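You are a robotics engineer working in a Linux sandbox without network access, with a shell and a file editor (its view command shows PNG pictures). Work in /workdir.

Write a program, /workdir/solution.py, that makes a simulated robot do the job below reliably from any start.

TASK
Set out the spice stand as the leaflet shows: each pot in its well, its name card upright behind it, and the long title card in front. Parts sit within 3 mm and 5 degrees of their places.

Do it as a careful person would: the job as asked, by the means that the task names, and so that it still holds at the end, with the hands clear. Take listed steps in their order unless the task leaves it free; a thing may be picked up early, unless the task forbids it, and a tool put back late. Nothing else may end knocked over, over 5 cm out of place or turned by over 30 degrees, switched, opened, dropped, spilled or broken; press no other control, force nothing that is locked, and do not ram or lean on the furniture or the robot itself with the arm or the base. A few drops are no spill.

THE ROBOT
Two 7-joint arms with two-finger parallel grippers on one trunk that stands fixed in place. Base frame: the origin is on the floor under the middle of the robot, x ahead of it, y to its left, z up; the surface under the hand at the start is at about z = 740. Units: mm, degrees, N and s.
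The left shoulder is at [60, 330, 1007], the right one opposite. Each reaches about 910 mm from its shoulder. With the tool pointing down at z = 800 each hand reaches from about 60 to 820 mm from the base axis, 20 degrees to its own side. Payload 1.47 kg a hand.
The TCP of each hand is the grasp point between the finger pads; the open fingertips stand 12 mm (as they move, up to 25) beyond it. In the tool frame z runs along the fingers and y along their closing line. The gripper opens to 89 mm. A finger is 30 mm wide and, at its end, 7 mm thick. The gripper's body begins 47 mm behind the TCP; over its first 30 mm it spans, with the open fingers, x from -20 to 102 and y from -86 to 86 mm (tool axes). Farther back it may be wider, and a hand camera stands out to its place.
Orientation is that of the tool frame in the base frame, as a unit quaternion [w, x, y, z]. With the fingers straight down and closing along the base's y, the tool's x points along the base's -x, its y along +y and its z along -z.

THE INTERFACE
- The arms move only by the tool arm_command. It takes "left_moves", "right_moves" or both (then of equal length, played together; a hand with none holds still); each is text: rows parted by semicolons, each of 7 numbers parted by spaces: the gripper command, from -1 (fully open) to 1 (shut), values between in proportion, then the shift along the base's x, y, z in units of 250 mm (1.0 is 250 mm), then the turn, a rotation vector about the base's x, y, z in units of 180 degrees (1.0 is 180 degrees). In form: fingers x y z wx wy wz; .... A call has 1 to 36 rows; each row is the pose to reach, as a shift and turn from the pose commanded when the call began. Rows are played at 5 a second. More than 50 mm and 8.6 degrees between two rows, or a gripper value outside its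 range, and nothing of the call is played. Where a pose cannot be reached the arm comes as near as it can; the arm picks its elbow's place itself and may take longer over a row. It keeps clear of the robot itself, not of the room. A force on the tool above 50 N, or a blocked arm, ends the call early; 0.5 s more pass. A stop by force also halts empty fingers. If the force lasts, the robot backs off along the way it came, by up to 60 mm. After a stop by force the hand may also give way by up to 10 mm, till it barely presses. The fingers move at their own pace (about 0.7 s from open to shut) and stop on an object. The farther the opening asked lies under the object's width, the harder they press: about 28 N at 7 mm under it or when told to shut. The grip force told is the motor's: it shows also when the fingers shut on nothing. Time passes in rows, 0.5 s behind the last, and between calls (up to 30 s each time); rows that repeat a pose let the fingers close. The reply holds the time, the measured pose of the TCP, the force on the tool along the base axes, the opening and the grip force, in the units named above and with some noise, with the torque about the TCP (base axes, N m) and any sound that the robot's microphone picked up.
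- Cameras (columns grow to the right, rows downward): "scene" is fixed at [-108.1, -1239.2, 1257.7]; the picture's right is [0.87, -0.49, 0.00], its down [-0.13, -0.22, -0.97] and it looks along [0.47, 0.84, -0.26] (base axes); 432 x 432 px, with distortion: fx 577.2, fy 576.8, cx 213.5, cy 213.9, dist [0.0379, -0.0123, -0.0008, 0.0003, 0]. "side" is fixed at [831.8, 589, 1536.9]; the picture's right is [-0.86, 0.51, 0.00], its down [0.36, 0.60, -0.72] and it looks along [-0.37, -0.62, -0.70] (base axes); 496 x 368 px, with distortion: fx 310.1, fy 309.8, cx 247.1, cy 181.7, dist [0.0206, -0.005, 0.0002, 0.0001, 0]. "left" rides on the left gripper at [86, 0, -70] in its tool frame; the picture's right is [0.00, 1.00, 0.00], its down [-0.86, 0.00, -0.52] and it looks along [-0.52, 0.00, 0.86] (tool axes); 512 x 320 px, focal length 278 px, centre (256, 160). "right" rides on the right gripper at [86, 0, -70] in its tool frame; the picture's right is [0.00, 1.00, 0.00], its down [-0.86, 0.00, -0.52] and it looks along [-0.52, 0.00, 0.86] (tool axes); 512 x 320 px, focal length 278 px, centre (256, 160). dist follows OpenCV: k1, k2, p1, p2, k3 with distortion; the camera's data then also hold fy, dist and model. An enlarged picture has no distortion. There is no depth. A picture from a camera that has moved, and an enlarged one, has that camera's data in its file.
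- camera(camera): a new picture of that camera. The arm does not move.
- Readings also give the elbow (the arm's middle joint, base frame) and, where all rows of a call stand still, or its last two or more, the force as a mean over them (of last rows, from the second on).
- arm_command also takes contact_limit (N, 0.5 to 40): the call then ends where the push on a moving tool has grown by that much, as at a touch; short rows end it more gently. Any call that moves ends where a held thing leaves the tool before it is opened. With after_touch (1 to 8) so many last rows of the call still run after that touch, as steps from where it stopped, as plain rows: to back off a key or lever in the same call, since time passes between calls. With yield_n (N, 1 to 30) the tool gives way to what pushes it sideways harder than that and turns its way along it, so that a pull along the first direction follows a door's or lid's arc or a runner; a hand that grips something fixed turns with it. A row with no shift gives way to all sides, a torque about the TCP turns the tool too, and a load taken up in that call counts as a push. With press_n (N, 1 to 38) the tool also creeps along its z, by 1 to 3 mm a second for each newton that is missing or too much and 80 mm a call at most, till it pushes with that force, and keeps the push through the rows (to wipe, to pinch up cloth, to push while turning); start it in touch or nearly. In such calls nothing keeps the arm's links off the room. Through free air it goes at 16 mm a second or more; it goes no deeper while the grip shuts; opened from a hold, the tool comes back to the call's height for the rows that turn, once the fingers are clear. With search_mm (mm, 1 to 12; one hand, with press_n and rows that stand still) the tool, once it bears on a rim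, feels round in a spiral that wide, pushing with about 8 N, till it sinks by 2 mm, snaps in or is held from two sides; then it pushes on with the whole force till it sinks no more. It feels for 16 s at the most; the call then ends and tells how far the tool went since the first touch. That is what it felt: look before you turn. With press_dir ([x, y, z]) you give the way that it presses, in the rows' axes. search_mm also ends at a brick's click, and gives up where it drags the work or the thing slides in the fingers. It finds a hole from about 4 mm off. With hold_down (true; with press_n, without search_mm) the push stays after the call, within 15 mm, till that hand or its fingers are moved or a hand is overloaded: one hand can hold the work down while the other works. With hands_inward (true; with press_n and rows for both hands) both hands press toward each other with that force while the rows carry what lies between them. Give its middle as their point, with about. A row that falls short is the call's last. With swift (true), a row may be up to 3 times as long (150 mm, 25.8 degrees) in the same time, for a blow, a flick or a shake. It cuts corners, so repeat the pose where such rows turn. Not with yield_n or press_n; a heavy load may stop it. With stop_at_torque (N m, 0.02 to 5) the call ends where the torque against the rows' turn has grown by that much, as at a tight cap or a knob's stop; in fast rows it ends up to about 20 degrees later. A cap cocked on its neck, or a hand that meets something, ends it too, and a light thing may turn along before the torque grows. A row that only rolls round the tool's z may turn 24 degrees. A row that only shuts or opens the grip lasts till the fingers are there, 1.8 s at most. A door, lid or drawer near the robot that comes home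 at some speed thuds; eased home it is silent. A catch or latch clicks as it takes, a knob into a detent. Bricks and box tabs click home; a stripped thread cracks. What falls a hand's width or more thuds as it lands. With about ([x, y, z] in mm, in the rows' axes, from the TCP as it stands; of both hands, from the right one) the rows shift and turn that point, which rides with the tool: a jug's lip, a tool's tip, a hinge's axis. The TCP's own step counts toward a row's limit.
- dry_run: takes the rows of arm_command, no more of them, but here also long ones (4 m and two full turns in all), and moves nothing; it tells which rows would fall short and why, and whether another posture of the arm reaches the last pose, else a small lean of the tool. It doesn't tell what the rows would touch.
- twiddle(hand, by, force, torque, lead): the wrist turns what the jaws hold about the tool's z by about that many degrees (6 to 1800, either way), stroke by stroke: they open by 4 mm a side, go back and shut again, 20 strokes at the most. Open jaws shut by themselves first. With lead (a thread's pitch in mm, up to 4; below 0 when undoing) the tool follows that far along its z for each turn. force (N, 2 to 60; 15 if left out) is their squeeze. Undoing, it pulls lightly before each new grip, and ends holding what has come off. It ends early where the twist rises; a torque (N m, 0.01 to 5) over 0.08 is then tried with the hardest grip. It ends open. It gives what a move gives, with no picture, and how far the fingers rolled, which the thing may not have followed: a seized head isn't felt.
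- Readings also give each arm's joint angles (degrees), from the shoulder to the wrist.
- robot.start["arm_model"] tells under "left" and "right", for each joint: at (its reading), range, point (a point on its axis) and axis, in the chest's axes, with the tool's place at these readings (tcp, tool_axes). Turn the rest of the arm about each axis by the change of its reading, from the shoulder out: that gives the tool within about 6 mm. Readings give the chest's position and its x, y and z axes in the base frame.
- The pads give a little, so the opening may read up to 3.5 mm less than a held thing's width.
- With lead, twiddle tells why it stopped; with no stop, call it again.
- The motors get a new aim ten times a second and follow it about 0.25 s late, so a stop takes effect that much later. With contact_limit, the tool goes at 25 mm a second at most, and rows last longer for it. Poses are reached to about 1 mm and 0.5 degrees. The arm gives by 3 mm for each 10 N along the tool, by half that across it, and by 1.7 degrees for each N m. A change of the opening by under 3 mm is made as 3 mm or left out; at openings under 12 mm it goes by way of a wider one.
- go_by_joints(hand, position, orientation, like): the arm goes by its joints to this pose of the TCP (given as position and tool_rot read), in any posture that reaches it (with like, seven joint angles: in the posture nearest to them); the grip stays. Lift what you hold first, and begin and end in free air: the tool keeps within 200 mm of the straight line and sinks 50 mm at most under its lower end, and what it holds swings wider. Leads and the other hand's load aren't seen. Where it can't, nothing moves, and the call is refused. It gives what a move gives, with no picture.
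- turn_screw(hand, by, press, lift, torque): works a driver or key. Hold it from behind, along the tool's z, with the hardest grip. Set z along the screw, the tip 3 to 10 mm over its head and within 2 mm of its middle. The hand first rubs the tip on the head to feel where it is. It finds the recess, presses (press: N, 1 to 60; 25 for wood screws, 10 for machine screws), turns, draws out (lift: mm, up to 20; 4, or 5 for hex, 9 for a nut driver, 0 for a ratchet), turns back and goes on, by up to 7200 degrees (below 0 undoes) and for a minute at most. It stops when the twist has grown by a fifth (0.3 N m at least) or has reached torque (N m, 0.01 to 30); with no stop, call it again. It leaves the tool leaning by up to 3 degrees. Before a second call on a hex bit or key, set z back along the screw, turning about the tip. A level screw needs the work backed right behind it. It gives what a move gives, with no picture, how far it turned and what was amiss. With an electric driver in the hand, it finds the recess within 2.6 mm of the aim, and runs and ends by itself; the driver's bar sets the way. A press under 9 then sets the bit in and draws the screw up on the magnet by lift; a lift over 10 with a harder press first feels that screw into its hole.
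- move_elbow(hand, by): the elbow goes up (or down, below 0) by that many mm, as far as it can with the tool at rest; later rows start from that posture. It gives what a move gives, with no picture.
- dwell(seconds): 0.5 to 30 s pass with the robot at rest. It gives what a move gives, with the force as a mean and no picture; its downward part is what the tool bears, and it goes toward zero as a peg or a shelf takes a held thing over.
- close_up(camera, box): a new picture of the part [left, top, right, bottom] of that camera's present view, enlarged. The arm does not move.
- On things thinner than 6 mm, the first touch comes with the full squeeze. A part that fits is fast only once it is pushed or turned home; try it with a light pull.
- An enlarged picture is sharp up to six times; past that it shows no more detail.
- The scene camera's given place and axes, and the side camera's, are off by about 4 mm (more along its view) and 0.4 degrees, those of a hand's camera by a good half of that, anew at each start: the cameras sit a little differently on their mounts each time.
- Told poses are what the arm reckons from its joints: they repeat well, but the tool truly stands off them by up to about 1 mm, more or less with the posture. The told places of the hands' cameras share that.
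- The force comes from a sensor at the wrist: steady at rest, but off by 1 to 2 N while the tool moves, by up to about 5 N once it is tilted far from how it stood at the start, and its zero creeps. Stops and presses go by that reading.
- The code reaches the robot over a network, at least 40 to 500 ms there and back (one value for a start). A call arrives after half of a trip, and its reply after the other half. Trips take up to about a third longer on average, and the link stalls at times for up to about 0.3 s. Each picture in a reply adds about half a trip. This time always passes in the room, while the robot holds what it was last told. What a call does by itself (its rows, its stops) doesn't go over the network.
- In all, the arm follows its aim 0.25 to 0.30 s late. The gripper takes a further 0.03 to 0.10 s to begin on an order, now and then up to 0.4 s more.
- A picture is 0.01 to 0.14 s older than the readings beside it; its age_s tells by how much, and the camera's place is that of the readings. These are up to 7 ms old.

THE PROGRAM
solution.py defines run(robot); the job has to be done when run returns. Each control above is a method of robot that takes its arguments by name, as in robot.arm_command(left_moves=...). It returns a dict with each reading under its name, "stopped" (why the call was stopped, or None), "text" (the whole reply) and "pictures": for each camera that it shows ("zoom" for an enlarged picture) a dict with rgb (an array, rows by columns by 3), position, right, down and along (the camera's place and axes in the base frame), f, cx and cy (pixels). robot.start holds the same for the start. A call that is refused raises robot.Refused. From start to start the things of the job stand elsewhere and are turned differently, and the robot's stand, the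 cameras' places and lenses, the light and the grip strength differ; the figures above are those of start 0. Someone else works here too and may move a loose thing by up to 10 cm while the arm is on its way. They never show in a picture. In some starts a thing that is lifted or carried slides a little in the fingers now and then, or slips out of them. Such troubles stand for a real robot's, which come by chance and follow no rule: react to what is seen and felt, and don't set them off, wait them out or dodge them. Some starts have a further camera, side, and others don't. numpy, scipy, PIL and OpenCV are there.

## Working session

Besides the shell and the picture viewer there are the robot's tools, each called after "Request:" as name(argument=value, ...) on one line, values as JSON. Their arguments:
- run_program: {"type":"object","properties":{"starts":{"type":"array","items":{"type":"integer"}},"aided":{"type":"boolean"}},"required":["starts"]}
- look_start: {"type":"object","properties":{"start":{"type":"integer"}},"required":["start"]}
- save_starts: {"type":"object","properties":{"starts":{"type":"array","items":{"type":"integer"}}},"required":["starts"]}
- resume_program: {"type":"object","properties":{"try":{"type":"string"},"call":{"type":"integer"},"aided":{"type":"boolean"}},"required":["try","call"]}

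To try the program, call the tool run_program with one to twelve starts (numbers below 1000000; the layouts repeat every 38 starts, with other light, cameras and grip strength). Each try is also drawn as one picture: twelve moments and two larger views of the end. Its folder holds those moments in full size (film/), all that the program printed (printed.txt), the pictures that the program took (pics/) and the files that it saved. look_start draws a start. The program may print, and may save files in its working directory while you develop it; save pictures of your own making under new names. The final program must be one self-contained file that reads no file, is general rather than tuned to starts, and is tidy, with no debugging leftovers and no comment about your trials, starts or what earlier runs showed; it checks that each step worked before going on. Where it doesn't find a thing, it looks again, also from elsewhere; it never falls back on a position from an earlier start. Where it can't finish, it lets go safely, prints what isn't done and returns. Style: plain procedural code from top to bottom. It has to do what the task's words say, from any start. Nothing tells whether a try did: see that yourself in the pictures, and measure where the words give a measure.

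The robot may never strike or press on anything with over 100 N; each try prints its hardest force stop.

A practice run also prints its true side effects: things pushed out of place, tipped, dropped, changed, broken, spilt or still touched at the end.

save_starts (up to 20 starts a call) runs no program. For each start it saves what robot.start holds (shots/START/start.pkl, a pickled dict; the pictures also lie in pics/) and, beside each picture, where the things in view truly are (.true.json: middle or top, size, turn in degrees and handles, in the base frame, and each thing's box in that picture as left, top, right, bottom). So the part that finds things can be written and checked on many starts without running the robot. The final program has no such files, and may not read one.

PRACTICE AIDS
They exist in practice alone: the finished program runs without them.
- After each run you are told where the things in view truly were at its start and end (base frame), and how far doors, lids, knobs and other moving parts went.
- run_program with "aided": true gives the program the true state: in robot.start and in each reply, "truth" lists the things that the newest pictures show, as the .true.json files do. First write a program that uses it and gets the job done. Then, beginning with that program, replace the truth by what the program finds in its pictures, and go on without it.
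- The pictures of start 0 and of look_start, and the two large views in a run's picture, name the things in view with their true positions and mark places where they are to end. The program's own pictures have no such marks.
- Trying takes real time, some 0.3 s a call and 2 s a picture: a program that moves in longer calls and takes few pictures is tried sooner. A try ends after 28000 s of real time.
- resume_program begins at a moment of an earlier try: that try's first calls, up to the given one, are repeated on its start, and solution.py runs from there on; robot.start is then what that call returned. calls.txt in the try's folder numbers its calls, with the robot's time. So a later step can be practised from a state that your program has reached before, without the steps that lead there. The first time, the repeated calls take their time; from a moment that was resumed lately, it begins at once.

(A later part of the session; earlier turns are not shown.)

Request:
run_program(starts=[2,3,4,10,12,13,14,15,16,18,19,33], aided=true)

```text
start 2: the program ran to its end; ended at 515 s after 287 calls; force stops 0; side effects: none; picture: runs/036_start2/film.png
truly, at the start (base frame, mm): spice stand middle [615.0, 116.0, 768.0], turned -89.0 degrees; paprika pot middle [628.0, 319.0, 771.0], turned -78.0 degrees; paprika name card middle [690.0, -209.0, 785.0], turned -95.0 degrees; turmeric pot middle [519.0, 392.0, 771.0], turned -169.0 degrees; turmeric name card middle [702.0, -65.0, 785.0], turned -95.0 degrees; oregano pot middle [706.0, 336.0, 771.0], turned -78.0 degrees; oregano name card middle [622.0, -59.0, 785.0], turned -95.0 degrees; salt pot middle [597.0, 404.0, 771.0], turned 160.0 degrees; salt name card middle [610.0, -203.0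, 785.0], turned -95.0 degrees; pepper pot middle [550.0, 302.0, 771.0], turned -78.0 degrees; pepper name card middle [696.0, -137.0, 785.0], turned -95.0 degrees; sumac pot middle [701.0, 416.0, 771.0], turned -77.0 degrees; sumac name card middle [616.0, -131.0, 785.0], turned -95.0 degrees; long title card middle [536.0, -124.0, 771.0], turned -95.0 degrees; grey pot board middle [619.0, 359.0, 746.0], turned -78.0 degrees; blue lead middle [556.0, -560.0, 743.0]
truly, at the end (base frame, mm): spice stand middle [579.0, 113.0, 768.0], turned -91.0 degrees; paprika pot middle [537.0, 187.0, 776.0], turned -99.0 degrees; paprika name card middle [576.0, 187.0, 790.0], turned -91.0 degrees; turmeric pot middle [536.0, 113.0, 776.0], turned 150.0 degrees; turmeric name card middle [575.0, 113.0, 790.0], turned -91.0 degrees; oregano pot middle [534.0, 40.0, 776.0], turned -109.0 degrees; oregano name card middle [574.0, 39.0, 790.0], turned -91.0 degrees; salt pot middle [622.0, 186.0, 802.0], turned 140.0 degrees; salt name card middle [661.0, 186.0, 816.0], turned -91.0 degrees; pepper pot middle [621.0, 113.0, 802.0], turned -137.0 degrees; pepper name card middle [660.0, 112.0, 816.0], turned -91.0 degrees; sumac pot middle [620.0, 39.0, 802.0], turned -118.0 degrees; sumac name card middle [659.0, 38.0, 816.0], turned -91.0 degrees; long title card middle [492.0, 115.0, 765.0], turned -91.0 degrees; red lead middle [556.0, -410.0, 743.0]; blue lead middle [556.0, -560.0, 743.0]
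real 305 s [" ['salt card']"] straighten 0 ['The spice stand is set out.'] VERDICT ok worst 0.8

start 3: the program ran to its end; ended at 511 s after 299 calls; force stops 0; side effects: none; picture: runs/036_start3/film.png
truly, at the start (base frame, mm): spice stand middle [665.0, -48.0, 768.0], turned -87.0 degrees; paprika pot middle [684.0, 160.0, 771.0], turned 70.0 degrees; paprika name card middle [754.0, -381.0, 785.0], turned -84.0 degrees; turmeric pot middle [610.0, 225.0, 771.0], turned -85.0 degrees; turmeric name card middle [740.0, -238.0, 785.0], turned -84.0 degrees; oregano pot middle [777.0, 158.0, 771.0], turned -85.0 degrees; oregano name card middle [660.0, -246.0, 785.0], turned -84.0 degrees; salt pot middle [681.0, 240.0, 771.0], turned 82.0 degrees; salt name card middle [674.0, -389.0, 785.0], turned -84.0 degrees; pepper pot middle [617.0, 143.0, 771.0], turned -85.0 degrees; pepper name card middle [747.0, -309.0, 785.0], turned -84.0 degrees; sumac pot middle [769.0, 240.0, 771.0], turned -85.0 degrees; sumac name card middle [667.0, -317.0, 785.0], turned -84.0 degrees; long title card middle [588.0, -325.0, 771.0], turned -84.0 degrees; red lead middle [606.0, -560.0, 743.0]; blue lead middle [606.0, -710.0, 743.0]
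truly, at the end (base frame, mm): spice stand middle [618.0, -49.0, 768.0], turned -87.0 degrees; paprika pot middle [570.0, 22.0, 776.0], turned 54.0 degrees; paprika name card middle [609.0, 24.0, 790.0], turned -86.0 degrees; turmeric pot middle [574.0, -52.0, 776.0], turned -111.0 degrees; turmeric name card middle [614.0, -49.0, 790.0], turned -87.0 degrees; oregano pot middle [578.0, -125.0, 776.0], turned -93.0 degrees; oregano name card middle [618.0, -122.0, 790.0], turned -87.0 degrees; salt pot middle [655.0, 27.0, 802.0], turned 67.0 degrees; salt name card middle [694.0, 29.0, 816.0], turned -87.0 degrees; pepper pot middle [659.0, -47.0, 802.0], turned -112.0 degrees; pepper name card middle [698.0, -45.0, 816.0], turned -87.0 degrees; sumac pot middle [663.0, -120.0, 802.0], turned -151.0 degrees; sumac name card middle [702.0, -118.0, 816.0], turned -87.0 degrees; long title card middle [531.0, -54.0, 765.0], turned -87.0 degrees; red lead middle [606.0, -560.0, 743.0]; red plug middle [715.0, -523.0, 747.0], turned -90.0 degrees
real 296 s [" ['salt card']"] straighten 1 ['The spice stand is set out.'] VERDICT ok worst 1.4

start 4: the program ran to its end; ended at 504 s after 281 calls; force stops 0; side effects: none; picture: runs/036_start4/film.png
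truly, at the start (base frame, mm): spice stand middle [670.0, -42.0, 768.0], turned -90.0 degrees; paprika pot middle [675.0, 170.0, 771.0], turned -98.0 degrees; paprika name card middle [723.0, -380.0, 785.0], turned -99.0 degrees; turmeric pot middle [607.0, 263.0, 771.0], turned -98.0 degrees; turmeric name card middle [747.0, -238.0, 785.0], turned -99.0 degrees; oregano pot middle [750.0, 174.0, 771.0], turned 23.0 degrees; oregano name card middle [668.0, -225.0, 785.0], turned -99.0 degrees; salt pot middle [687.0, 251.0, 771.0], turned -98.0 degrees; salt name card middle [645.0, -367.0, 785.0], turned -99.0 degrees; pepper pot middle [596.0, 191.0, 771.0], turned -98.0 degrees; pepper name card middle [735.0, -309.0, 785.0], turned -99.0 degrees; sumac pot middle [766.0, 240.0, 771.0], turned -98.0 degrees; sumac name card middle [656.0, -296.0, 785.0], turned -99.0 degrees; long title card middle [577.0, -283.0, 771.0], turned -99.0 degrees; red lead middle [606.0, -560.0, 743.0]; blue lead middle [606.0, -710.0, 743.0]
truly, at the end (base frame, mm): spice stand middle [634.0, -40.0, 768.0], turned -91.0 degrees; paprika pot middle [592.0, 34.0, 776.0], turned -111.0 degrees; paprika name card middle [631.0, 34.0, 790.0], turned -91.0 degrees; turmeric pot middle [591.0, -39.0, 776.0], turned -128.0 degrees; turmeric name card middle [631.0, -40.0, 790.0], turned -90.0 degrees; oregano pot middle [591.0, -114.0, 776.0], turned 22.0 degrees; oregano name card middle [630.0, -115.0, 790.0], turned -91.0 degrees; salt pot middle [677.0, 33.0, 802.0], turned -119.0 degrees; salt name card middle [716.0, 33.0, 816.0], turned -91.0 degrees; pepper pot middle [676.0, -41.0, 802.0], turned -143.0 degrees; pepper name card middle [716.0, -41.0, 816.0], turned -91.0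 degrees; sumac pot middle [675.0, -115.0, 802.0], turned -168.0 degrees; sumac name card middle [714.0, -115.0, 816.0], turned -91.0 degrees; long title card middle [548.0, -40.0, 765.0], turned -90.0 degrees; red lead middle [606.0, -560.0, 743.0]; red plug middle [715.0, -523.0, 747.0], turned -90.0 degrees
real 290 s [' []'] straighten 0 ['The spice stand is set out.'] VERDICT ok worst 1.8

start 10: the program ran to its end; ended at 652 s after 292 calls; force stops 0; side effects: none; picture: runs/036_start10/film.png
truly, at the start (base frame, mm): spice stand middle [674.0, -38.0, 768.0], turned -95.0 degrees; paprika pot middle [664.0, 173.0, 771.0], turned -95.0 degrees; paprika name card middle [766.0, -366.0, 785.0], turned -93.0 degrees; turmeric pot middle [591.0, 262.0, 771.0], turned -95.0 degrees; turmeric name card middle [773.0, -222.0, 785.0], turned -93.0 degrees; oregano pot middle [743.0, 166.0, 771.0], turned -95.0 degrees; oregano name card middle [693.0, -218.0, 785.0], turned -93.0 degrees; salt pot middle [671.0, 255.0, 771.0], turned -95.0 degrees; salt name card middle [686.0, -362.0, 785.0], turned -93.0 degrees; pepper pot middle [584.0, 180.0, 771.0], turned -95.0 degrees; pepper name card middle [770.0, -294.0, 785.0], turned -93.0 degrees; sumac pot middle [751.0, 248.0, 771.0], turned -95.0 degrees; sumac name card middle [690.0, -290.0, 785.0], turned -93.0 degrees; long title card middle [610.0, -286.0, 771.0], turned -93.0 degrees; red lead middle [606.0, -560.0, 743.0]; blue lead middle [606.0, -710.0, 743.0]
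truly, at the end (base frame, mm): spice stand middle [637.0, -36.0, 768.0], turned -95.0 degrees; paprika pot middle [600.0, 42.0, 776.0], turned -105.0 degrees; paprika name card middle [640.0, 38.0, 790.0], turned -95.0 degrees; turmeric pot middle [595.0, -32.0, 776.0], turned -120.0 degrees; turmeric name card middle [633.0, -35.0, 790.0], turned -95.0 degrees; oregano pot middle [588.0, -106.0, 776.0], turned -110.0 degrees; oregano name card middle [627.0, -108.0, 790.0], turned -95.0 degrees; salt pot middle [686.0, 34.0, 802.0], turned -108.0 degrees; salt name card middle [725.0, 32.0, 816.0], turned -95.0 degrees; pepper pot middle [679.0, -40.0, 802.0], turned -140.0 degrees; pepper name card middle [718.0, -43.0, 816.0], turned -95.0 degrees; sumac pot middle [672.0, -114.0, 802.0], turned -160.0 degrees; sumac name card middle [711.0, -116.0, 816.0], turned -95.0 degrees; long title card middle [551.0, -28.0, 765.0], turned -95.0 degrees; red lead middle [606.0, -560.0, 743.0]; red plug middle [715.0, -523.0, 747.0], turned -90.0 degrees
real 337 s [' []'] straighten 0 ['The spice stand is set out.'] VERDICT ok worst 1.6

start 12: the program ran to its end; ended at 507 s after 283 calls; force stops 0; side effects: none; picture: runs/036_start12/film.png
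truly, at the start (base frame, mm): spice stand middle [655.0, -37.0, 768.0], turned -85.0 degrees; paprika pot middle [665.0, 163.0, 771.0], turned -81.0 degrees; paprika name card middle [730.0, -388.0, 785.0], turned -101.0 degrees; turmeric pot middle [573.0, 231.0, 771.0], turned -81.0 degrees; turmeric name card middle [756.0, -246.0, 785.0], turned -101.0 degrees; oregano pot middle [744.0, 175.0, 771.0], turned -81.0 degrees; oregano name card middle [678.0, -232.0, 785.0], turned -101.0 degrees; salt pot middle [652.0, 244.0, 771.0], turned -81.0 degrees; salt name card middle [651.0, -373.0, 785.0], turned -101.0 degrees; pepper pot middle [586.0, 150.0, 771.0], turned -81.0 degrees; pepper name card middle [743.0, -317.0, 785.0], turned -101.0 degrees; sumac pot middle [744.0, 265.0, 771.0], turned -31.0 degrees; sumac name card middle [665.0, -302.0, 785.0], turned -101.0 degrees; long title card middle [586.0, -288.0, 771.0], turned -101.0 degrees; red lead middle [606.0, -560.0, 743.0]; blue lead middle [606.0, -710.0, 743.0]
truly, at the end (base frame, mm): spice stand middle [621.0, -35.0, 768.0], turned -83.0 degrees; paprika pot middle [569.0, 33.0, 776.0], turned -95.0 degrees; paprika name card middle [608.0, 38.0, 790.0], turned -83.0 degrees; turmeric pot middle [579.0, -41.0, 776.0], turned -104.0 degrees; turmeric name card middle [617.0, -36.0, 790.0], turned -83.0 degrees; oregano pot middle [587.0, -113.0, 776.0], turned -93.0 degrees; oregano name card middle [626.0, -109.0, 790.0], turned -83.0 degrees; salt pot middle [654.0, 43.0, 802.0], turned -94.0 degrees; salt name card middle [693.0, 48.0, 816.0], turned -83.0 degrees; pepper pot middle [663.0, -31.0, 802.0], turned -115.0 degrees; pepper name card middle [702.0, -26.0, 816.0], turned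 -83.0 degrees; sumac pot middle [671.0, -104.0, 802.0], turned -94.0 degrees; sumac name card middle [710.0, -100.0, 816.0], turned -84.0 degrees; long title card middle [535.0, -45.0, 765.0], turned -83.0 degrees; red lead middle [606.0, -560.0, 743.0]; red plug middle [715.0, -523.0, 747.0], turned -90.0 degrees
real 294 s [" ['salt card']"] straighten 0 ['The spice stand is set out.'] VERDICT ok worst 1.5

start 13: the program ran to its end; ended at 468 s after 271 calls; force stops 0; side effects: none; picture: runs/036_start13/film.png
truly, at the start (base frame, mm): spice stand middle [616.0, 22.0, 768.0], turned -90.0 degrees; paprika pot middle [627.0, 224.0, 771.0], turned -85.0 degrees; paprika name card middle [714.0, -300.0, 785.0], turned -86.0 degrees; turmeric pot middle [541.0, 299.0, 771.0], turned -85.0 degrees; turmeric name card middle [703.0, -156.0, 785.0], turned -86.0 degrees; oregano pot middle [707.0, 230.0, 771.0], turned -85.0 degrees; oregano name card middle [624.0, -162.0, 785.0], turned -86.0 degrees; salt pot middle [620.0, 305.0, 771.0], turned -85.0 degrees; salt name card middle [634.0, -305.0, 785.0], turned -86.0 degrees; pepper pot middle [547.0, 217.0, 771.0], turned -85.0 degrees; pepper name card middle [709.0, -228.0, 785.0], turned -86.0 degrees; sumac pot middle [700.0, 312.0, 771.0], turned -85.0 degrees; sumac name card middle [629.0, -233.0, 785.0], turned -86.0 degrees; long title card middle [549.0, -239.0, 771.0], turned -86.0 degrees; blue lead middle [556.0, -660.0, 743.0]; yellow lead middle [556.0, -810.0, 743.0]
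truly, at the end (base frame, mm): spice stand middle [616.0, 22.0, 768.0], turned -90.0 degrees; paprika pot middle [573.0, 96.0, 776.0], turned -106.0 degrees; paprika name card middle [612.0, 96.0, 790.0], turned -90.0 degrees; turmeric pot middle [573.0, 22.0, 776.0], turned -106.0 degrees; turmeric name card middle [611.0, 22.0, 790.0], turned -90.0 degrees; oregano pot middle [572.0, -52.0, 776.0], turned -116.0 degrees; oregano name card middle [611.0, -52.0, 790.0], turned -91.0 degrees; salt pot middle [658.0, 96.0, 802.0], turned -105.0 degrees; salt name card middle [697.0, 95.0, 816.0], turned -91.0 degrees; pepper pot middle [658.0, 22.0, 802.0], turned -96.0 degrees; pepper name card middle [697.0, 22.0, 816.0], turned -90.0 degrees; sumac pot middle [658.0, -53.0, 802.0], turned -126.0 degrees; sumac name card middle [696.0, -53.0, 816.0], turned -90.0 degrees; long title card middle [528.0, 23.0, 765.0], turned -90.0 degrees; red lead middle [556.0, -510.0, 743.0]; red plug middle [665.0, -473.0, 747.0], turned -90.0 degrees
real 277 s [" ['salt card']"] straighten 0 ['The spice stand is set out.'] VERDICT ok worst 1.4

start 14: the program ran to its end; ended at 628 s after 293 calls; force stops 0; side effects: none; picture: runs/036_start14/film.png
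truly, at the start (base frame, mm): spice stand middle [653.0, -77.0, 768.0], turned -94.0 degrees; paprika pot middle [685.0, 127.0, 771.0], turned -93.0 degrees; paprika name card middle [746.0, -407.0, 785.0], turned -87.0 degrees; turmeric pot middle [610.0, 214.0, 771.0], turned -93.0 degrees; turmeric name card middle [739.0, -264.0, 785.0], turned -87.0 degrees; oregano pot middle [765.0, 123.0, 771.0], turned -93.0 degrees; oregano name card middle [659.0, -268.0, 785.0], turned -87.0 degrees; salt pot middle [690.0, 209.0, 771.0], turned -93.0 degrees; salt name card middle [666.0, -411.0, 785.0], turned -87.0 degrees; pepper pot middle [605.0, 132.0, 771.0], turned -93.0 degrees; pepper name card middle [742.0, -336.0, 785.0], turned -87.0 degrees; sumac pot middle [755.0, 195.0, 771.0], turned -107.0 degrees; sumac name card middle [662.0, -339.0, 785.0], turned -87.0 degrees; long title card middle [583.0, -343.0, 771.0], turned -87.0 degrees; red lead middle [606.0, -610.0, 743.0]; grey pot board middle [687.0, 168.0, 746.0], turned -93.0 degrees
truly, at the end (base frame, mm): spice stand middle [614.0, -77.0, 768.0], turned -94.0 degrees; paprika pot middle [576.0, 0.0, 776.0], turned -106.0 degrees; paprika name card middle [615.0, -4.0, 790.0], turned -94.0 degrees; turmeric pot middle [571.0, -74.0, 776.0], turned -124.0 degrees; turmeric name card middle [609.0, -77.0, 790.0], turned -94.0 degrees; oregano pot middle [564.0, -147.0, 776.0], turned -109.0 degrees; oregano name card middle [604.0, -150.0, 790.0], turned -95.0 degrees; salt pot middle [661.0, -8.0, 802.0], turned -96.0 degrees; salt name card middle [700.0, -11.0, 816.0], turned -94.0 degrees; pepper pot middle [655.0, -81.0, 802.0], turned -117.0 degrees; pepper name card middle [694.0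, -83.0, 816.0], turned -94.0 degrees; sumac pot middle [649.0, -154.0, 802.0], turned -172.0 degrees; sumac name card middle [688.0, -156.0, 816.0], turned -95.0 degrees; long title card middle [527.0, -71.0, 765.0], turned -95.0 degrees; red lead middle [606.0, -610.0, 743.0]; grey card board middle [662.0, -339.0, 752.0], turned -87.0 degrees
real 335 s [' []'] straighten 0 ['The spice stand is set out.'] VERDICT ok worst 2.2

start 15: the program ran to its end; ended at 578 s after 295 calls; force stops 0; side effects: none; picture: runs/036_start15/film.png
truly, at the start (base frame, mm): spice stand middle [646.0, -35.0, 768.0], turned -95.0 degrees; paprika pot middle [692.0, 182.0, 771.0], turned 1.0 degrees; paprika name card middle [760.0, -352.0, 785.0], turned -88.0 degrees; turmeric pot middle [600.0, 250.0, 771.0], turned -90.0 degrees; turmeric name card middle [756.0, -208.0, 785.0], turned -88.0 degrees; oregano pot middle [760.0, 168.0, 771.0], turned -90.0 degrees; oregano name card middle [676.0, -210.0, 785.0], turned -88.0 degrees; salt pot middle [680.0, 250.0, 771.0], turned -90.0 degrees; salt name card middle [680.0, -354.0, 785.0], turned -88.0 degrees; pepper pot middle [600.0, 168.0, 771.0], turned -90.0 degrees; pepper name card middle [758.0, -280.0, 785.0], turned -88.0 degrees; sumac pot middle [760.0, 250.0, 771.0], turned -90.0 degrees; sumac name card middle [678.0, -282.0, 785.0], turned -88.0 degrees; long title card middle [598.0, -284.0, 771.0], turned -88.0 degrees; grey pot board middle [680.0, 209.0, 746.0], turned -90.0 degrees; red lead middle [606.0, -560.0, 743.0]
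truly, at the end (base frame, mm): spice stand middle [609.0, -34.0, 768.0], turned -95.0 degrees; paprika pot middle [573.0, 43.0, 776.0], turned -4.0 degrees; paprika name card middle [612.0, 40.0, 790.0], turned -95.0 degrees; turmeric pot middle [567.0, -31.0, 776.0], turned -116.0 degrees; turmeric name card middle [606.0, -34.0, 790.0], turned -95.0 degrees; oregano pot middle [560.0, -104.0, 776.0], turned -95.0 degrees; oregano name card middle [599.0, -107.0, 790.0], turned -95.0 degrees; salt pot middle [658.0, 36.0, 802.0], turned -106.0 degrees; salt name card middle [697.0, 32.0, 816.0], turned -95.0 degrees; pepper pot middle [651.0, -38.0, 802.0], turned -115.0 degrees; pepper name card middle [690.0, -41.0, 816.0], turned -95.0 degrees; sumac pot middle [644.0, -111.0, 802.0], turned -145.0 degrees; sumac name card middle [684.0, -115.0, 816.0], turned -95.0 degrees; long title card middle [523.0, -26.0, 765.0], turned -95.0 degrees; red lead middle [606.0, -560.0, 743.0]; red plug middle [715.0, -522.0, 747.0], turned -90.0 degrees
real 320 s [" ['salt card', 'pepper card']"] straighten 0 ['The spice stand is set out.'] VERDICT ok worst 1.1

start 16: the program ran to its end; ended at 482 s after 278 calls; force stops 0; side effects: none; picture: runs/036_start16/film.png
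truly, at the start (base frame, mm): spice stand middle [600.0, 78.0, 768.0], turned -88.0 degrees; paprika pot middle [629.0, 263.0, 771.0], turned -90.0 degrees; paprika name card middle [708.0, -291.0, 785.0], turned -85.0 degrees; turmeric pot middle [549.0, 346.0, 771.0], turned -90.0 degrees; turmeric name card middle [695.0, -147.0, 785.0], turned -85.0 degrees; oregano pot middle [692.0, 283.0, 771.0], turned -87.0 degrees; oregano name card middle [615.0, -155.0, 785.0], turned -85.0 degrees; salt pot middle [629.0, 345.0, 771.0], turned -90.0 degrees; salt name card middle [628.0, -298.0, 785.0], turned -85.0 degrees; pepper pot middle [549.0, 264.0, 771.0], turned -90.0 degrees; pepper name card middle [701.0, -219.0, 785.0], turned -85.0 degrees; sumac pot middle [709.0, 345.0, 771.0], turned -90.0 degrees; sumac name card middle [621.0, -226.0, 785.0], turned -85.0 degrees; long title card middle [542.0, -234.0, 771.0], turned -85.0 degrees; blue lead middle [556.0, -610.0, 743.0]; yellow lead middle [556.0, -760.0, 743.0]
truly, at the end (base frame, mm): spice stand middle [569.0, 8.0, 768.0], turned -91.0 degrees; paprika pot middle [528.0, 83.0, 776.0], turned -112.0 degrees; paprika name card middle [567.0, 82.0, 790.0], turned -91.0 degrees; turmeric pot middle [526.0, 9.0, 776.0], turned -122.0 degrees; turmeric name card middle [565.0, 8.0, 790.0], turned -91.0 degrees; oregano pot middle [524.0, -65.0, 776.0], turned -119.0 degrees; oregano name card middle [563.0, -66.0, 790.0], turned -91.0 degrees; salt pot middle [613.0, 81.0, 802.0], turned -112.0 degrees; salt name card middle [652.0, 79.0, 816.0], turned -91.0 degrees; pepper pot middle [611.0, 7.0, 802.0], turned -112.0 degrees; pepper name card middle [650.0, 6.0, 816.0], turned -92.0 degrees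; sumac pot middle [609.0, -67.0, 802.0], turned -132.0 degrees; sumac name card middle [648.0, -68.0, 816.0], turned -91.0 degrees; long title card middle [482.0, 10.0, 765.0], turned -91.0 degrees; red lead middle [556.0, -460.0, 743.0]; red plug middle [665.0, -498.0, 747.0], turned -90.0 degrees
real 291 s [" ['salt card']"] straighten 0 ['Trouble: the stand is not where it was.', 'The spice stand is set out.'] VERDICT ok worst 1.7

start 18: the program ran to its end; ended at 547 s after 234 calls; force stops 0; side effects: none; picture: runs/036_start18/film.png
truly, at the start (base frame, mm): spice stand middle [619.0, 10.0, 768.0], turned -97.0 degrees; paprika pot middle [642.0, 218.0, 771.0], turned -89.0 degrees; paprika name card middle [706.0, -333.0, 785.0], turned -87.0 degrees; turmeric pot middle [552.0, 285.0, 771.0], turned -40.0 degrees; turmeric name card middle [698.0, -190.0, 785.0], turned -87.0 degrees; oregano pot middle [722.0, 220.0, 771.0], turned -89.0 degrees; oregano name card middle [618.0, -194.0, 785.0], turned -87.0 degrees; salt pot middle [640.0, 300.0, 771.0], turned -89.0 degrees; salt name card middle [626.0, -338.0, 785.0], turned -87.0 degrees; pepper pot middle [562.0, 216.0, 771.0], turned -89.0 degrees; pepper name card middle [702.0, -261.0, 785.0], turned -87.0 degrees; sumac pot middle [720.0, 302.0, 771.0], turned -89.0 degrees; sumac name card middle [622.0, -266.0, 785.0], turned -87.0 degrees; long title card middle [542.0, -270.0, 771.0], turned -87.0 degrees; grey pot board middle [641.0, 259.0, 746.0], turned -89.0 degrees; grey card board middle [622.0, -266.0, 752.0], turned -87.0 degrees
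truly, at the end (base frame, mm): spice stand middle [619.0, 10.0, 768.0], turned -97.0 degrees; paprika pot middle [585.0, 88.0, 776.0], turned -106.0 degrees; paprika name card middle [706.0, -333.0, 785.0], turned -87.0 degrees; turmeric pot middle [576.0, 15.0, 776.0], turned -68.0 degrees; turmeric name card middle [698.0, -190.0, 785.0], turned -87.0 degrees; oregano pot middle [752.0, 73.0, 762.0], turned 144.0 degrees; oregano name card middle [618.0, -194.0, 785.0], turned -87.0 degrees; salt pot middle [670.0, 78.0, 802.0], turned -113.0 degrees; salt name card middle [708.0, 74.0, 816.0], turned -97.0 degrees; pepper pot middle [660.0, 5.0, 802.0], turned -109.0 degrees; pepper name card middle [703.0, 0.0, 816.0], turned -97.0 degrees; sumac pot middle [651.0, -68.0, 802.0], turned -136.0 degrees; sumac name card middle [690.0, -74.0, 816.0], turned -97.0 degrees; long title card middle [542.0, -270.0, 771.0], turned -87.0 degrees; red lead middle [556.0, -510.0, 743.0]; red plug middle [665.0, -473.0, 747.0], turned -90.0 degrees
real 325 s [] straighten 0 ['Trouble: the oregano pot slipped out of the fingers.', 'Trouble: the oregano pot slipped out of the fingers.', 'Trouble: the oregano pot lies out of reach.', 'Trouble: the left arm was stopped: it fell short.', 'Trouble: the left arm was stopped: it fell short.', 'Not finished: the trouble does not go away.', 'Not in place: oregano pot, paprika card, turmeric card, oregano card, title card'] VERDICT ['pepper card [-0.  4.  0.] tilt 6', 'oregano pot [-153.  167.  -14.] tilt 90', 'paprika card [404. 132.  -5.] tilt 0', 'turmeric card [189. 107.  -5.] tilt 0', 'oregano card [129.  28.  -5.] tilt 0', 'title card [287.  45.   6.] tilt 0'] worst 424.9

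start 19: the program ran to its end; ended at 299 s after 147 calls; force stops 0; side effects: none; picture: runs/036_start19/film.png
truly, at the start (base frame, mm): spice stand middle [609.0, 111.0, 768.0], turned -94.0 degrees; paprika pot middle [622.0, 310.0, 771.0], turned -100.0 degrees; paprika name card middle [710.0, -249.0, 785.0], turned -93.0 degrees; turmeric pot middle [558.0, 405.0, 771.0], turned -100.0 degrees; turmeric name card middle [716.0, -105.0, 785.0], turned -93.0 degrees; oregano pot middle [685.0, 287.0, 771.0], turned -9.0 degrees; oregano name card middle [637.0, -102.0, 785.0], turned -93.0 degrees; salt pot middle [637.0, 391.0, 771.0], turned -100.0 degrees; salt name card middle [630.0, -246.0, 785.0], turned -93.0 degrees; pepper pot middle [544.0, 324.0, 771.0], turned -100.0 degrees; pepper name card middle [713.0, -177.0, 785.0], turned -93.0 degrees; sumac pot middle [716.0, 377.0, 771.0], turned -100.0 degrees; sumac name card middle [633.0, -174.0, 785.0], turned -93.0 degrees; long title card middle [553.0, -170.0, 771.0], turned -93.0 degrees; blue lead middle [556.0, -560.0, 743.0]; red lead middle [556.0, -410.0, 743.0]
truly, at the end (base frame, mm): spice stand middle [575.0, 110.0, 768.0], turned -95.0 degrees; paprika pot middle [622.0, 310.0, 771.0], turned -100.0 degrees; paprika name card middle [710.0, -249.0, 785.0], turned -93.0 degrees; turmeric pot middle [558.0, 405.0, 771.0], turned -100.0 degrees; turmeric name card middle [717.0, -105.0, 785.0], turned -93.0 degrees; oregano pot middle [685.0, 287.0, 771.0], turned -9.0 degrees; oregano name card middle [637.0, -102.0, 785.0], turned -93.0 degrees; salt pot middle [623.0, 180.0, 802.0], turned -115.0 degrees; salt name card middle [662.0, 177.0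, 816.0], turned -95.0 degrees; pepper pot middle [617.0, 106.0, 802.0], turned -125.0 degrees; pepper name card middle [656.0, 103.0, 816.0], turned -95.0 degrees; sumac pot middle [611.0, 32.0, 802.0], turned -135.0 degrees; sumac name card middle [637.0, -175.0, 785.0], turned -93.0 degrees; long title card middle [553.0, -170.0, 771.0], turned -93.0 degrees; red lead middle [556.0, -410.0, 743.0]; blue lead middle [556.0, -560.0, 743.0]
real 202 s [] straighten 0 ['Trouble: the sumac card slipped out of the fingers.', 'Trouble: the sumac card has fallen.', 'Trouble: the sumac card has fallen.', 'Trouble: the sumac card has fallen.', 'Trouble: the sumac card has fallen.', 'Not finished: the trouble does not go away.', 'Not in place: sumac card, paprika pot, turmeric pot, oregano pot, paprika card, turmeric c'] VERDICT ['sumac card [205.   6. -31.] tilt 7', 'paprika pot [-129.   72.   -5.] tilt 0', 'turmeric pot [-292.    0.   -5.] tilt 0', 'oregano pot [-260.  137.   -5.] tilt 0', 'paprika card [420. 170.  -5.] tilt 0', 'turmeric card [202. 164.  -5.] tilt 0', 'oregano card [132.  84.  -5.] tilt 0', 'title card [281.  89.   6.] tilt 0'] worst 452.9

start 33: the program ran to its end; ended at 580 s after 319 calls; force stops 0; side effects: none; picture: runs/036_start33/film.png
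truly, at the start (base frame, mm): spice stand middle [669.0, 69.0, 768.0], turned -91.0 degrees; paprika pot middle [677.0, 267.0, 771.0], turned -82.0 degrees; paprika name card middle [773.0, -264.0, 785.0], turned -83.0 degrees; turmeric pot middle [585.0, 337.0, 771.0], turned -82.0 degrees; turmeric name card middle [755.0, -121.0, 785.0], turned -83.0 degrees; oregano pot middle [768.0, 267.0, 771.0], turned 34.0 degrees; oregano name card middle [676.0, -130.0, 785.0], turned -83.0 degrees; salt pot middle [664.0, 349.0, 771.0], turned -82.0 degrees; salt name card middle [693.0, -273.0, 785.0], turned -83.0 degrees; pepper pot middle [581.0, 250.0, 771.0], turned -89.0 degrees; pepper name card middle [764.0, -192.0, 785.0], turned -83.0 degrees; sumac pot middle [761.0, 375.0, 771.0], turned -103.0 degrees; sumac name card middle [685.0, -202.0, 785.0], turned -83.0 degrees; long title card middle [605.0, -211.0, 771.0], turned -83.0 degrees; blue lead middle [606.0, -610.0, 743.0]; grey pot board middle [670.0, 308.0, 746.0], turned -82.0 degrees
truly, at the end (base frame, mm): spice stand middle [633.0, 67.0, 768.0], turned -92.0 degrees; paprika pot middle [592.0, 141.0, 776.0], turned -91.0 degrees; paprika name card middle [631.0, 140.0, 790.0], turned -92.0 degrees; turmeric pot middle [589.0, 68.0, 776.0], turned -114.0 degrees; turmeric name card middle [629.0, 66.0, 790.0], turned -92.0 degrees; oregano pot middle [587.0, -5.0, 776.0], turned 30.0 degrees; oregano name card middle [627.0, -6.0, 790.0], turned -92.0 degrees; salt pot middle [676.0, 140.0, 802.0], turned -102.0 degrees; salt name card middle [716.0, 138.0, 816.0], turned -92.0 degrees; pepper pot middle [674.0, 66.0, 802.0], turned -111.0 degrees; pepper name card middle [714.0, 64.0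, 816.0], turned -92.0 degrees; sumac pot middle [672.0, -8.0, 802.0], turned -136.0 degrees; sumac name card middle [713.0, -9.0, 816.0], turned -92.0 degrees; long title card middle [546.0, 70.0, 765.0], turned -92.0 degrees; red lead middle [606.0, -460.0, 743.0]; blue lead middle [606.0, -610.0, 743.0]
real 335 s [" ['sumac card']", " ['salt card']"] straighten 1 ['The spice stand is set out.'] VERDICT ok worst 1.8
```

```bash
cd /workdir && awk '/PART oregano pot/{f=1} f' runs/036_start18/log.txt | cut -c1-200 | grep -v "fit v" | head -90
```

```text
 330.2 PART oregano pot
 330.2   park right [ 560. -480. 1020.] [ -13.    8.   -4.   98.    0.   73. -122.] 
 334.1   mv l [722. 220. 864.] e [ 0.2 -0.   0.4] 0.4 sl 51 roll 70 w 58.3 F [-0. -0.  0.] j [13 45 -3]  
 336.1   mv l [721. 218. 829.] e [-0.4 -0.3  0.3] 0.4 sl 57 roll 70 w 58.3 F [-0. -0. -0.] j [14 47 -4]  
 338.6   mv l [722. 220. 793.] e [-0.  -0.1  0.6] 0.4 sl 59 roll 70 w 58.3 F [-0. -0.  0.] j [14 50 -4]  
 338.6   lower short -0.6
 340.4   mv l [722. 220. 794.] e [0. 0. 0.] 0.0 sl 60 roll 71 w 44.9 F [-0.  0.  1.] j [14 50 -4]  
 342.0   mv l [722. 220. 809.] e [0.3 0.3 0.2] 0.2 sl 58 roll 70 w 44.9 F [-0. -0. -1.] j [14 48 -4]  
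Trouble: the oregano pot slipped out of the fingers.
 344.1 REGROUP stopped in row 4 (left hand): the held thing left the tool; the commanded pose is now the measured one lost {'oregano pot': array([722., 221., 830.])}  left joints allow a turn about th
 344.1   park right [ 560. -480. 1020.] [ -13.    8.   -4.   98.    0.   73. -122.] stopped in row 4 (left hand): the held thing left the tool; the commanded pose is now the measured one
 345.9   mv l [721. 220. 954.] e [0.2 0.  1.1] 0.0 sl 30 roll 69 w 29.7 F [-0. -0. -0.] j [13 42 -3]  
 347.8   park left [ 560.  480. 1020.] [ -19.    8.    2.   98.   -0.   73. -121.] 
 351.7   mv l [ 501.   11. 1024.] e [-0.3  0.3  0.7] 0.2 sl 155 roll 36 w 88.9 F [-0. -0. -0.] j [11  6 29]  
 351.7   park right [ 560. -480. 1020.] [ -13.    8.   -4.   98.    0.   73. -122.] 
 351.7 PULL [0. 0. 0.]
 351.7 PART oregano pot
 351.7   park right [ 560. -480. 1020.] [ -13.    8.   -4.   98.    0.   73. -122.] 
 357.7   mv l [ 606.  190. 1025.] e [ 0.2  0.1 -0.4] 0.3 sl 139 roll 29 w 88.9 F [-0. -0. -0.] j [-1  9 19]  
 357.7 TUMBLED v38 oregano pot [752.  56. 775.] tilt 44 q 0.85 False TRUE [758.0, 80.0, 763.0] 90
 357.7 TUMBLED v38 oregano pot [854. -84. 749.] tilt 66 q 0.45 True TRUE [758.0, 80.0, 763.0] 90
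 357.7 TUMBLED v38 oregano pot [778. 152. 816.] tilt 54 q 0.41 False TRUE [758.0, 80.0, 763.0] 90
 372.1   mv l [778. -46. 878.] e [-0.2 -0.4  0.2] 0.2 sl 35 roll 328 w 88.9 F [-0. -0.  0.] j [ 40  58 -20]  
 372.1 TUMBLED v39 oregano pot [ 869. -111.  741.] tilt 86 q 0.34 False TRUE [758.0, 80.0, 763.0] 90
 383.1   mv l [780. -43. 878.] e [-0.5  0.   0.2] 0.3 sl 36 roll 41 w 88.9 F [-0. -0. -0.] j [10 60 31]  
 383.1 TUMBLED v40 oregano pot [900. -84. 723.] tilt 75 q 0.49 True TRUE [758.0, 80.0, 763.0] 90
 392.8   mv l [776. -46. 877.] e [-0.3  0.  -0.2] 0.3 sl 41 roll 268 w 88.9 F [ 0. -0. -0.] j [ 34  55 -10]  
 392.8 TUMBLED v41 oregano pot [ 823. -108.  711.] tilt 38 q 0.29 False TRUE [758.0, 80.0, 763.0] 90
 402.9   mv l [ 619.  281. 1025.] e [ 0.1 -0.6  0.1] 0.1 sl 139 roll 35 w 88.9 F [-0. -0. -0.] j [-10   9  19]  
 402.9 TUMBLED v42 oregano pot [781.  67. 732.] tilt 88 q 0.68 True TRUE [758.0, 80.0, 763.0] 90
 402.9 TUMBLED v42 oregano pot [849. 135. 750.] tilt 65 q 0.41 False TRUE [758.0, 80.0, 763.0] 90
 402.9 TUMBLED v42 oregano pot [773. 157. 823.] tilt 41 q 0.45 False TRUE [758.0, 80.0, 763.0] 90
 410.3   mv l [731.  38. 875.] e [-0.4  0.4 -0. ] 0.3 sl 36 roll 106 w 88.9 F [0. 0. 0.] j [23 52 10]  
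 410.3 TUMBLED v43 oregano pot [757.  81. 763.] tilt 90 q 0.85 True TRUE [758.0, 80.0, 763.0] 90
 413.1   mv l [731.  37. 879.] e [ 0.8  0.1 -0.5] 0.1 sl 35 roll 106 w 88.9 F [-0.  0. -0.] j [24 51 10]  
 419.8   mv l [745. 133. 907.] e [ 0.1 -0.   0.4] 0.1 sl 37 roll 265 w 88.9 F [-0. -0.  0.] j [12 47 -2]  
 419.8 TUMBLED v44 oregano pot [757.  80. 761.] tilt 92 q 0.71 True TRUE [758.0, 80.0, 763.0] 90
 419.8 RIGHTING take [756.  81. 776.] [ 0.06 -0.08 -1.  ] put [610. 430. 778.] [ 0.  0. -1.]
 428.2   mv l [753.  86. 849.] e [-0.5 -0.2  0.5] 0.2 sl 17 roll 168 w 60.1 F [-0. -0. -0.] j [15 58  8]  
 430.0   mv l [753.  85. 826.] e [-0.   0.1 -0.3] 0.3 sl 15 roll 168 w 60.1 F [-0. -0. -0.] j [15 61  8]  
 431.2   mv l [754.  84. 811.] e [ 0.1 -0.1 -0. ] 0.3 sl 15 roll 168 w 60.1 F [-0.  0.  0.] j [15 63  7]  
 434.0   mv l [756.  81. 776.] e [ 0.1 -0.  -0.2] 0.3 sl 5 roll 168 w 60.1 F [ 0. -0. -0.] j [16 71  7]  
 434.0   lower short 0.3
 435.8   mv l [756.  81. 777.] e [0. 0. 0.] 0.0 sl 5 roll 168 w 38.1 F [ 0. -0. -0.] j [16 71  7]  
 437.4   mv l [756.  82. 792.] e [-0.  -0.2 -0.2] 0.3 sl 5 roll 168 w 38.1 F [-0. -0. -1.] j [16 70  7]  
Trouble: the oregano pot slipped out of the fingers.
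 439.5 REGROUP stopped in row 5 (left hand): the held thing left the tool; the commanded pose is now the measured one lost {'oregano pot': array([749.,  64., 849.])}  left joints allow a turn about th
 439.5   park right [ 560. -480. 1020.] [ -13.    8.   -4.   98.    0.   73. -122.] stopped in row 5 (left hand): the held thing left the tool; the commanded pose is now the measured one
 441.4   mv l [756.  81. 956.] e [ 0.3  0.2 -1.1] 0.1 sl 14 roll 169 w 30.4 F [-0. -0.  0.] j [15 51  8]  
 444.6   park left [ 560.  480. 1020.] [ -20.    8.    3.   98.   -0.   73. -122.] 
 448.4   mv l [ 499.   10. 1024.] e [-0.  -0.1  0.4] 0.2 sl 155 roll 36 w 88.9 F [-0. -0.  0.] j [10  6 30]  
 448.4   park right [ 560. -480. 1020.] [ -13.    8.   -4.   98.    0.   73. -122.] 
 448.4 PULL [0. 0. 0.]
 448.4 PART oregano pot
 448.4   park right [ 560. -480. 1020.] [ -13.    8.   -4.   98.    0.   73. -122.] 
 454.1   mv l [ 630.   53. 1025.] e [-0.1 -0.1  0.3] 0.3 sl 76 roll 31 w 88.9 F [ 0. -0. -0.] j [ 9 25 25]  
 454.1 TUMBLED v46 oregano pot [850. -68. 750.] tilt 69 q 0.42 False TRUE [752.0, 73.0, 762.0] 90
 454.1 TUMBLED v46 oregano pot [798. 146. 799.] tilt 47 q 0.43 False TRUE [752.0, 73.0, 762.0] 90
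 454.1 TUMBLED v46 oregano pot [816.  46. 802.] tilt 54 q 0.38 False TRUE [752.0, 73.0, 762.0] 90
 459.9   mv l [ 633.  153. 1025.] e [ 0.6  0.5 -0.4] 0.3 sl 107 roll 32 w 88.9 F [-0.  0.  0.] j [ 1 17 22]  
 459.9 TUMBLED v47 oregano pot [787. -34. 814.] tilt 45 q 0.44 False TRUE [752.0, 73.0, 762.0] 90
 459.9 TUMBLED v47 oregano pot [787. 149. 811.] tilt 51 q 0.43 False TRUE [752.0, 73.0, 762.0] 90
 459.9 TUMBLED v47 oregano pot [842.  30. 775.] tilt 69 q 0.45 False TRUE [752.0, 73.0, 762.0] 90
 466.2   mv l [ 621.  -52. 1021.] e [-0.1  0.2 -0.1] 0.3 sl 46 roll 34 w 88.9 F [-0.  0.  0.] j [20 35 26]  
 466.2 TUMBLED v48 oregano pot [783. 102. 731.] tilt 47 q 0.54 True TRUE [752.0, 73.0, 762.0] 90
 466.2 TUMBLED v48 oregano pot [ 613. -182.  758.] tilt 104 q 0.31 False TRUE [752.0, 73.0, 762.0] 90
 466.2 TUMBLED v48 oregano pot [790. -55. 835.] tilt 60 q 0.34 True TRUE [752.0, 73.0, 762.0] 90
 473.7   mv l [739.  70. 888.] e [ 0.9 -0.1  0.1] 0.2 sl 32 roll 118 w 88.9 F [-0.  0.  0.] j [24 51  4]  
 475.2   mv l [739.  71. 876.] e [-0.2 -0.2 -0.4] 0.2 sl 34 roll 118 w 88.9 F [-0. -0. -0.] j [24 51  4]  
 475.2 TUMBLED v49 oregano pot [751.  73. 765.] tilt 88 q 0.81 True TRUE [752.0, 73.0, 762.0] 90
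 478.0   mv l [739.  71. 888.] e [-0.2 -0.1 -0.1] 0.1 sl 33 roll 118 w 88.9 F [ 0. -0. -0.] j [24 50  4]  
 484.4   mv l [739. 126. 909.] e [-0.3  0.3  0. ] 0.1 sl 41 roll 266 w 88.9 F [-0. -0. -0.] j [15 46 -6]  
 484.4 TUMBLED v50 oregano pot [751.  73. 762.] tilt 89 q 0.89 True TRUE [752.0, 73.0, 762.0] 90
 491.6   mv l [730.  83. 914.] e [-0.1 -0.2 -0.2] 0.1 sl 30 roll 124 w 88.9 F [-0. -0. -0.] j [14 48 12]  
 491.6 TUMBLED v51 oregano pot [757.  90. 724.] tilt 58 q 0.44 True TRUE [752.0, 73.0, 762.0] 90
 498.7   mv l [726.  80. 913.] e [-0.  -0.1  0. ] 0.2 sl 37 roll 290 w 88.9 F [ 0.  0. -0.] j [ 31  47 -17]  
 498.7 TUMBLED v52 oregano pot [749.  42. 690.] tilt 67 q 0.69 False TRUE [752.0, 73.0, 762.0] 90
 506.6   mv l [712.  42. 907.] e [0.5 0.4 0.1] 0.2 sl 31 roll 119 w 88.9 F [ 0. -0.  0.] j [26 49  6]  
 506.6 TUMBLED v53 oregano pot [751.  73. 765.] tilt 88 q 0.81 True TRUE [752.0, 73.0, 762.0] 90
Trouble: the oregano pot lies out of reach.
 506.6 REGROUP None lost {'oregano pot': array([749.,  64., 849.])}  left joints allow a turn about the tool's z of: [130.0, -240.0] 
 506.6   park right [ 560. -480. 1020.] [ -13.    8.   -4.   98.    0.   73. -122.] 
 511.9   mv l [712.  42. 955.] e [-0.3 -0.1 -0.2] 0.2 sl 20 roll 118 w 88.9 F [0. 0. 0.] j [26 49  6]  
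 515.0   park left [ 560.  480. 1020.] [ -18.    8.    1.   98.   -0.   74. -122.] 
 519.6   mv l [ 499.   10. 1025.] e [0.4 0.1 0.1] 0.4 sl 153 roll 36 w 88.9 F [ 0.  0. -0.] j [12  6 28]  
 519.6   park right [ 560. -480. 1020.] [ -13.    8.   -4.   98.    0.   73. -122.] 
 519.6 PULL [0. 0. 0.]
 519.6 PART oregano pot
 519.6   park right [ 560. -480. 1020.] [ -13.    8.   -4.   98.    0.   73. -122.] 
 535.0   mv l [737.  55. 894.] e [ 0.2 -0.3 -0. ] 0.2 sl 21 roll 295 w 60.1 F [ 0. -0. -0.] j [ 47  70 -14]  
```

```bash
cd /workdir && awk '/PART sumac card/{f=1} f' runs/036_start19/log.txt | cut -c1-200 | head -30; tail -30 runs/036_start19/calls.txt | cut -c1-160 | head -12
```

```text
 234.5 PART sumac card
 245.6   mv l [504.  42. 980.] e [-0.1  0.4 -0.6] 0.1 sl 277 roll 34 w 88.4 F [ 1.  0. -1.] j [37 -5  0]  
 248.7   mv r [ 633. -175.  887.] e [-0.6 -0.2 -0.4] 0.1 sl 122 roll 253 w 12.8 F [-0.  0.  0.] j [13 27  1]  
 248.7   fit v28 rack [ 633.5 -173.7  740.    -0.    -0.   -92.7] q 0.89
 250.1   mv r [ 633. -174.  857.] e [ 0.3 -0.1  0.2] 0.1 sl 128 roll 253 w 12.8 F [-0.  0.  0.] j [13 29  1]  
 252.7   mv r [ 633. -174.  816.] e [ 0.1 -0.1  0.6] 0.1 sl 134 roll 253 w 12.8 F [-0.  0.  0.] j [13 32  1]  
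 252.7   lower short -0.6
 254.3   mv r [ 633. -174.  817.] e [0. 0. 0.] 0.0 sl 134 roll 253 w 2.4 F [-0.  0.  0.] j [13 32  1]  
 255.8   mv r [ 634. -175.  832.] e [ 0.1  0.  -0.5] 0.1 sl 132 roll 253 w 2.4 F [-0.  0. -0.] j [12 31  1]  
 257.3   mv r [ 633. -175.  895.] e [-0.7 -0.   0.6] 0.1 sl 120 roll 253 w 2.4 F [-0.  0. -0.] j [12 26  2]  
Trouble: the sumac card slipped out of the fingers.
 258.3 REGROUP stopped in row 2 (right hand): the held thing left the tool; the commanded pose is now the measured one lost {'sumac card': array([ 636., -146.,  831.])}  right joints allow a turn abou
 259.6   mv r [ 636. -147.  955.] e [-0.  -0.4 -0.1] 0.1 sl 93 roll 250 w 0.0 F [-0.  0.  0.] j [16 25  0]  
 262.2   park right [ 560. -479. 1020.] [ -19.    9.    2.   98.   -0.   74. -121.] 
 264.2   park left [ 560.  480. 1020.] [ -17.    8.    1.   98.    0.   74. -122.] 
 267.7   mv l [ 457.   99. 1025.] e [-0.  -0.1 -0. ] 0.3 sl 225 roll 35 w 88.4 F [ 0. -0. -0.] j [  5 -12  26]  
 267.7   fit v29 stand [576.2 108.9 740.   -0.   -0.  -94.6] q 0.89
 267.7   park right [ 561. -479. 1020.] [ -19.    9.    2.   98.   -0.   74. -121.] 
 267.7 PULL [0. 0. 0.]
 267.7 PART sumac card
 267.7   park right [ 561. -479. 1020.] [ -19.    9.    2.   98.   -0.   74. -121.] 
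Trouble: the sumac card has fallen.
 267.7 REGROUP None lost {'sumac card': array([ 636., -146.,  831.])}  left joints allow a turn about the tool's z of: [30.0, -360.0] 
 267.7   park right [ 561. -479. 1020.] [ -19.    9.    2.   98.   -0.   74. -121.] 
 272.8   park left [ 560.  482. 1020.] [ -18.    9.    1.   98.   -0.   74. -122.] 
 276.3   mv l [ 458.   99. 1025.] e [-0.3  0.1 -0.3] 0.2 sl 224 roll 35 w 88.4 F [ 1.  0. -1.] j [  4 -12  27]  
 276.3   fit v30 stand [575.9 108.7 740.   -0.   -0.  -94.6] q 0.89
 276.3   park right [ 561. -479. 1020.] [ -19.    9.    2.   98.   -0.   74. -121.] 
 276.3 PULL [0. 0. 0.]
 276.3 PART sumac card
118 234.5 s arm_command
119 234.6 s camera
120 241.6 s arm_command
121 245.6 s arm_command
122 248.7 s arm_command
123 248.8 s camera
124 250.1 s arm_command
125 252.7 s arm_command
126 254.3 s arm_command
127 255.8 s arm_command
128 257.3 s arm_command
129 258.3 s arm_command
```

```bash
cd /workdir && for f in $(grep -l "left the tool\|slipped" runs/0[0-2]*/log.txt runs/0[0-2]*/printed.txt 2>/dev/null); do echo "== $f"; grep -B4 -m1 -A1 "left the tool\|slipped" $f | cut -c1-210; done | head -90
```

```text
== runs/023_start31/log.txt
 329.9   lower short -0.1
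 331.5   mv l [681. 118. 794.] e [0. 0. 0.] 0.0 sl 76 roll 70 w 44.7 F [-1.  0.  0.] j [12 47 12]  
 333.1   mv l [680. 118. 809.] e [-0.1  0.3  0.2] 0.1 sl 75 roll 70 w 44.7 F [-0.  0. -1.] j [12 46 12]  
 334.9   mv l [680. 118. 872.] e [0.2 0.3 1.2] 0.1 sl 66 roll 69 w 44.7 F [-0.  0. -1.] j [12 41 13]  
trying again: the paprika pot slipped out of the fingers
 337.4 REGROUP clock: 337.4 left_position: [539.8, 6.6, 873.0] left_tool_rot: [0.042, -0.252, 0.967, 0.014] left_wrist_force: [-0.4, 0.4, 0.0] left_ft_torque: [-0.06, -0.05, -0.01] left_width: 29.6 left_grasp_f
== runs/023_start36/log.txt
 119.9   mv l [609. 122. 794.] e [-0.4 -0.2 -0. ] 0.2 sl 143 roll 72 w 58.8 F [1. 0. 0.] j [10 34 14]  
 119.9   lower short 0.0
 121.4   mv l [609. 122. 794.] e [0. 0. 0.] 0.0 sl 143 roll 72 w 44.9 F [1. 0. 1.] j [10 34 14]  
 123.0   mv l [609. 122. 809.] e [-0.1  0.1 -0.2] 0.2 sl 142 roll 72 w 44.9 F [ 1.  0. -0.] j [10 33 14]  
trying again: the pepper pot slipped out of the fingers
 124.8 REGROUP clock: 124.8 left_position: [608.0, 122.2, 876.9] left_tool_rot: [0.038, -0.421, 0.906, 0.018] left_wrist_force: [0.4, 0.0, 0.5] left_ft_torque: [0.01, 0.09, 0.0] left_width: 29.6 left_grasp_forc
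== runs/023_start31/printed.txt
real 155 s [] straighten 3 ['trying again: the paprika pot slipped out of the fingers', "EXC KeyError: 'paprika pot'"] VERDICT ['paprika pot [-421. -397. -753.] tilt 90', 'turmeric pot [-266.   54.   -5.] tilt 
== runs/023_start36/printed.txt
real 63 s [] straighten 0 ['trying again: the pepper pot slipped out of the fingers', "EXC KeyError: 'pepper pot'"] VERDICT ['pepper pot [-194.  -31.  -31.] tilt 0', 'sumac pot [-340.  120.  -31.] tilt 0', 'sal
```

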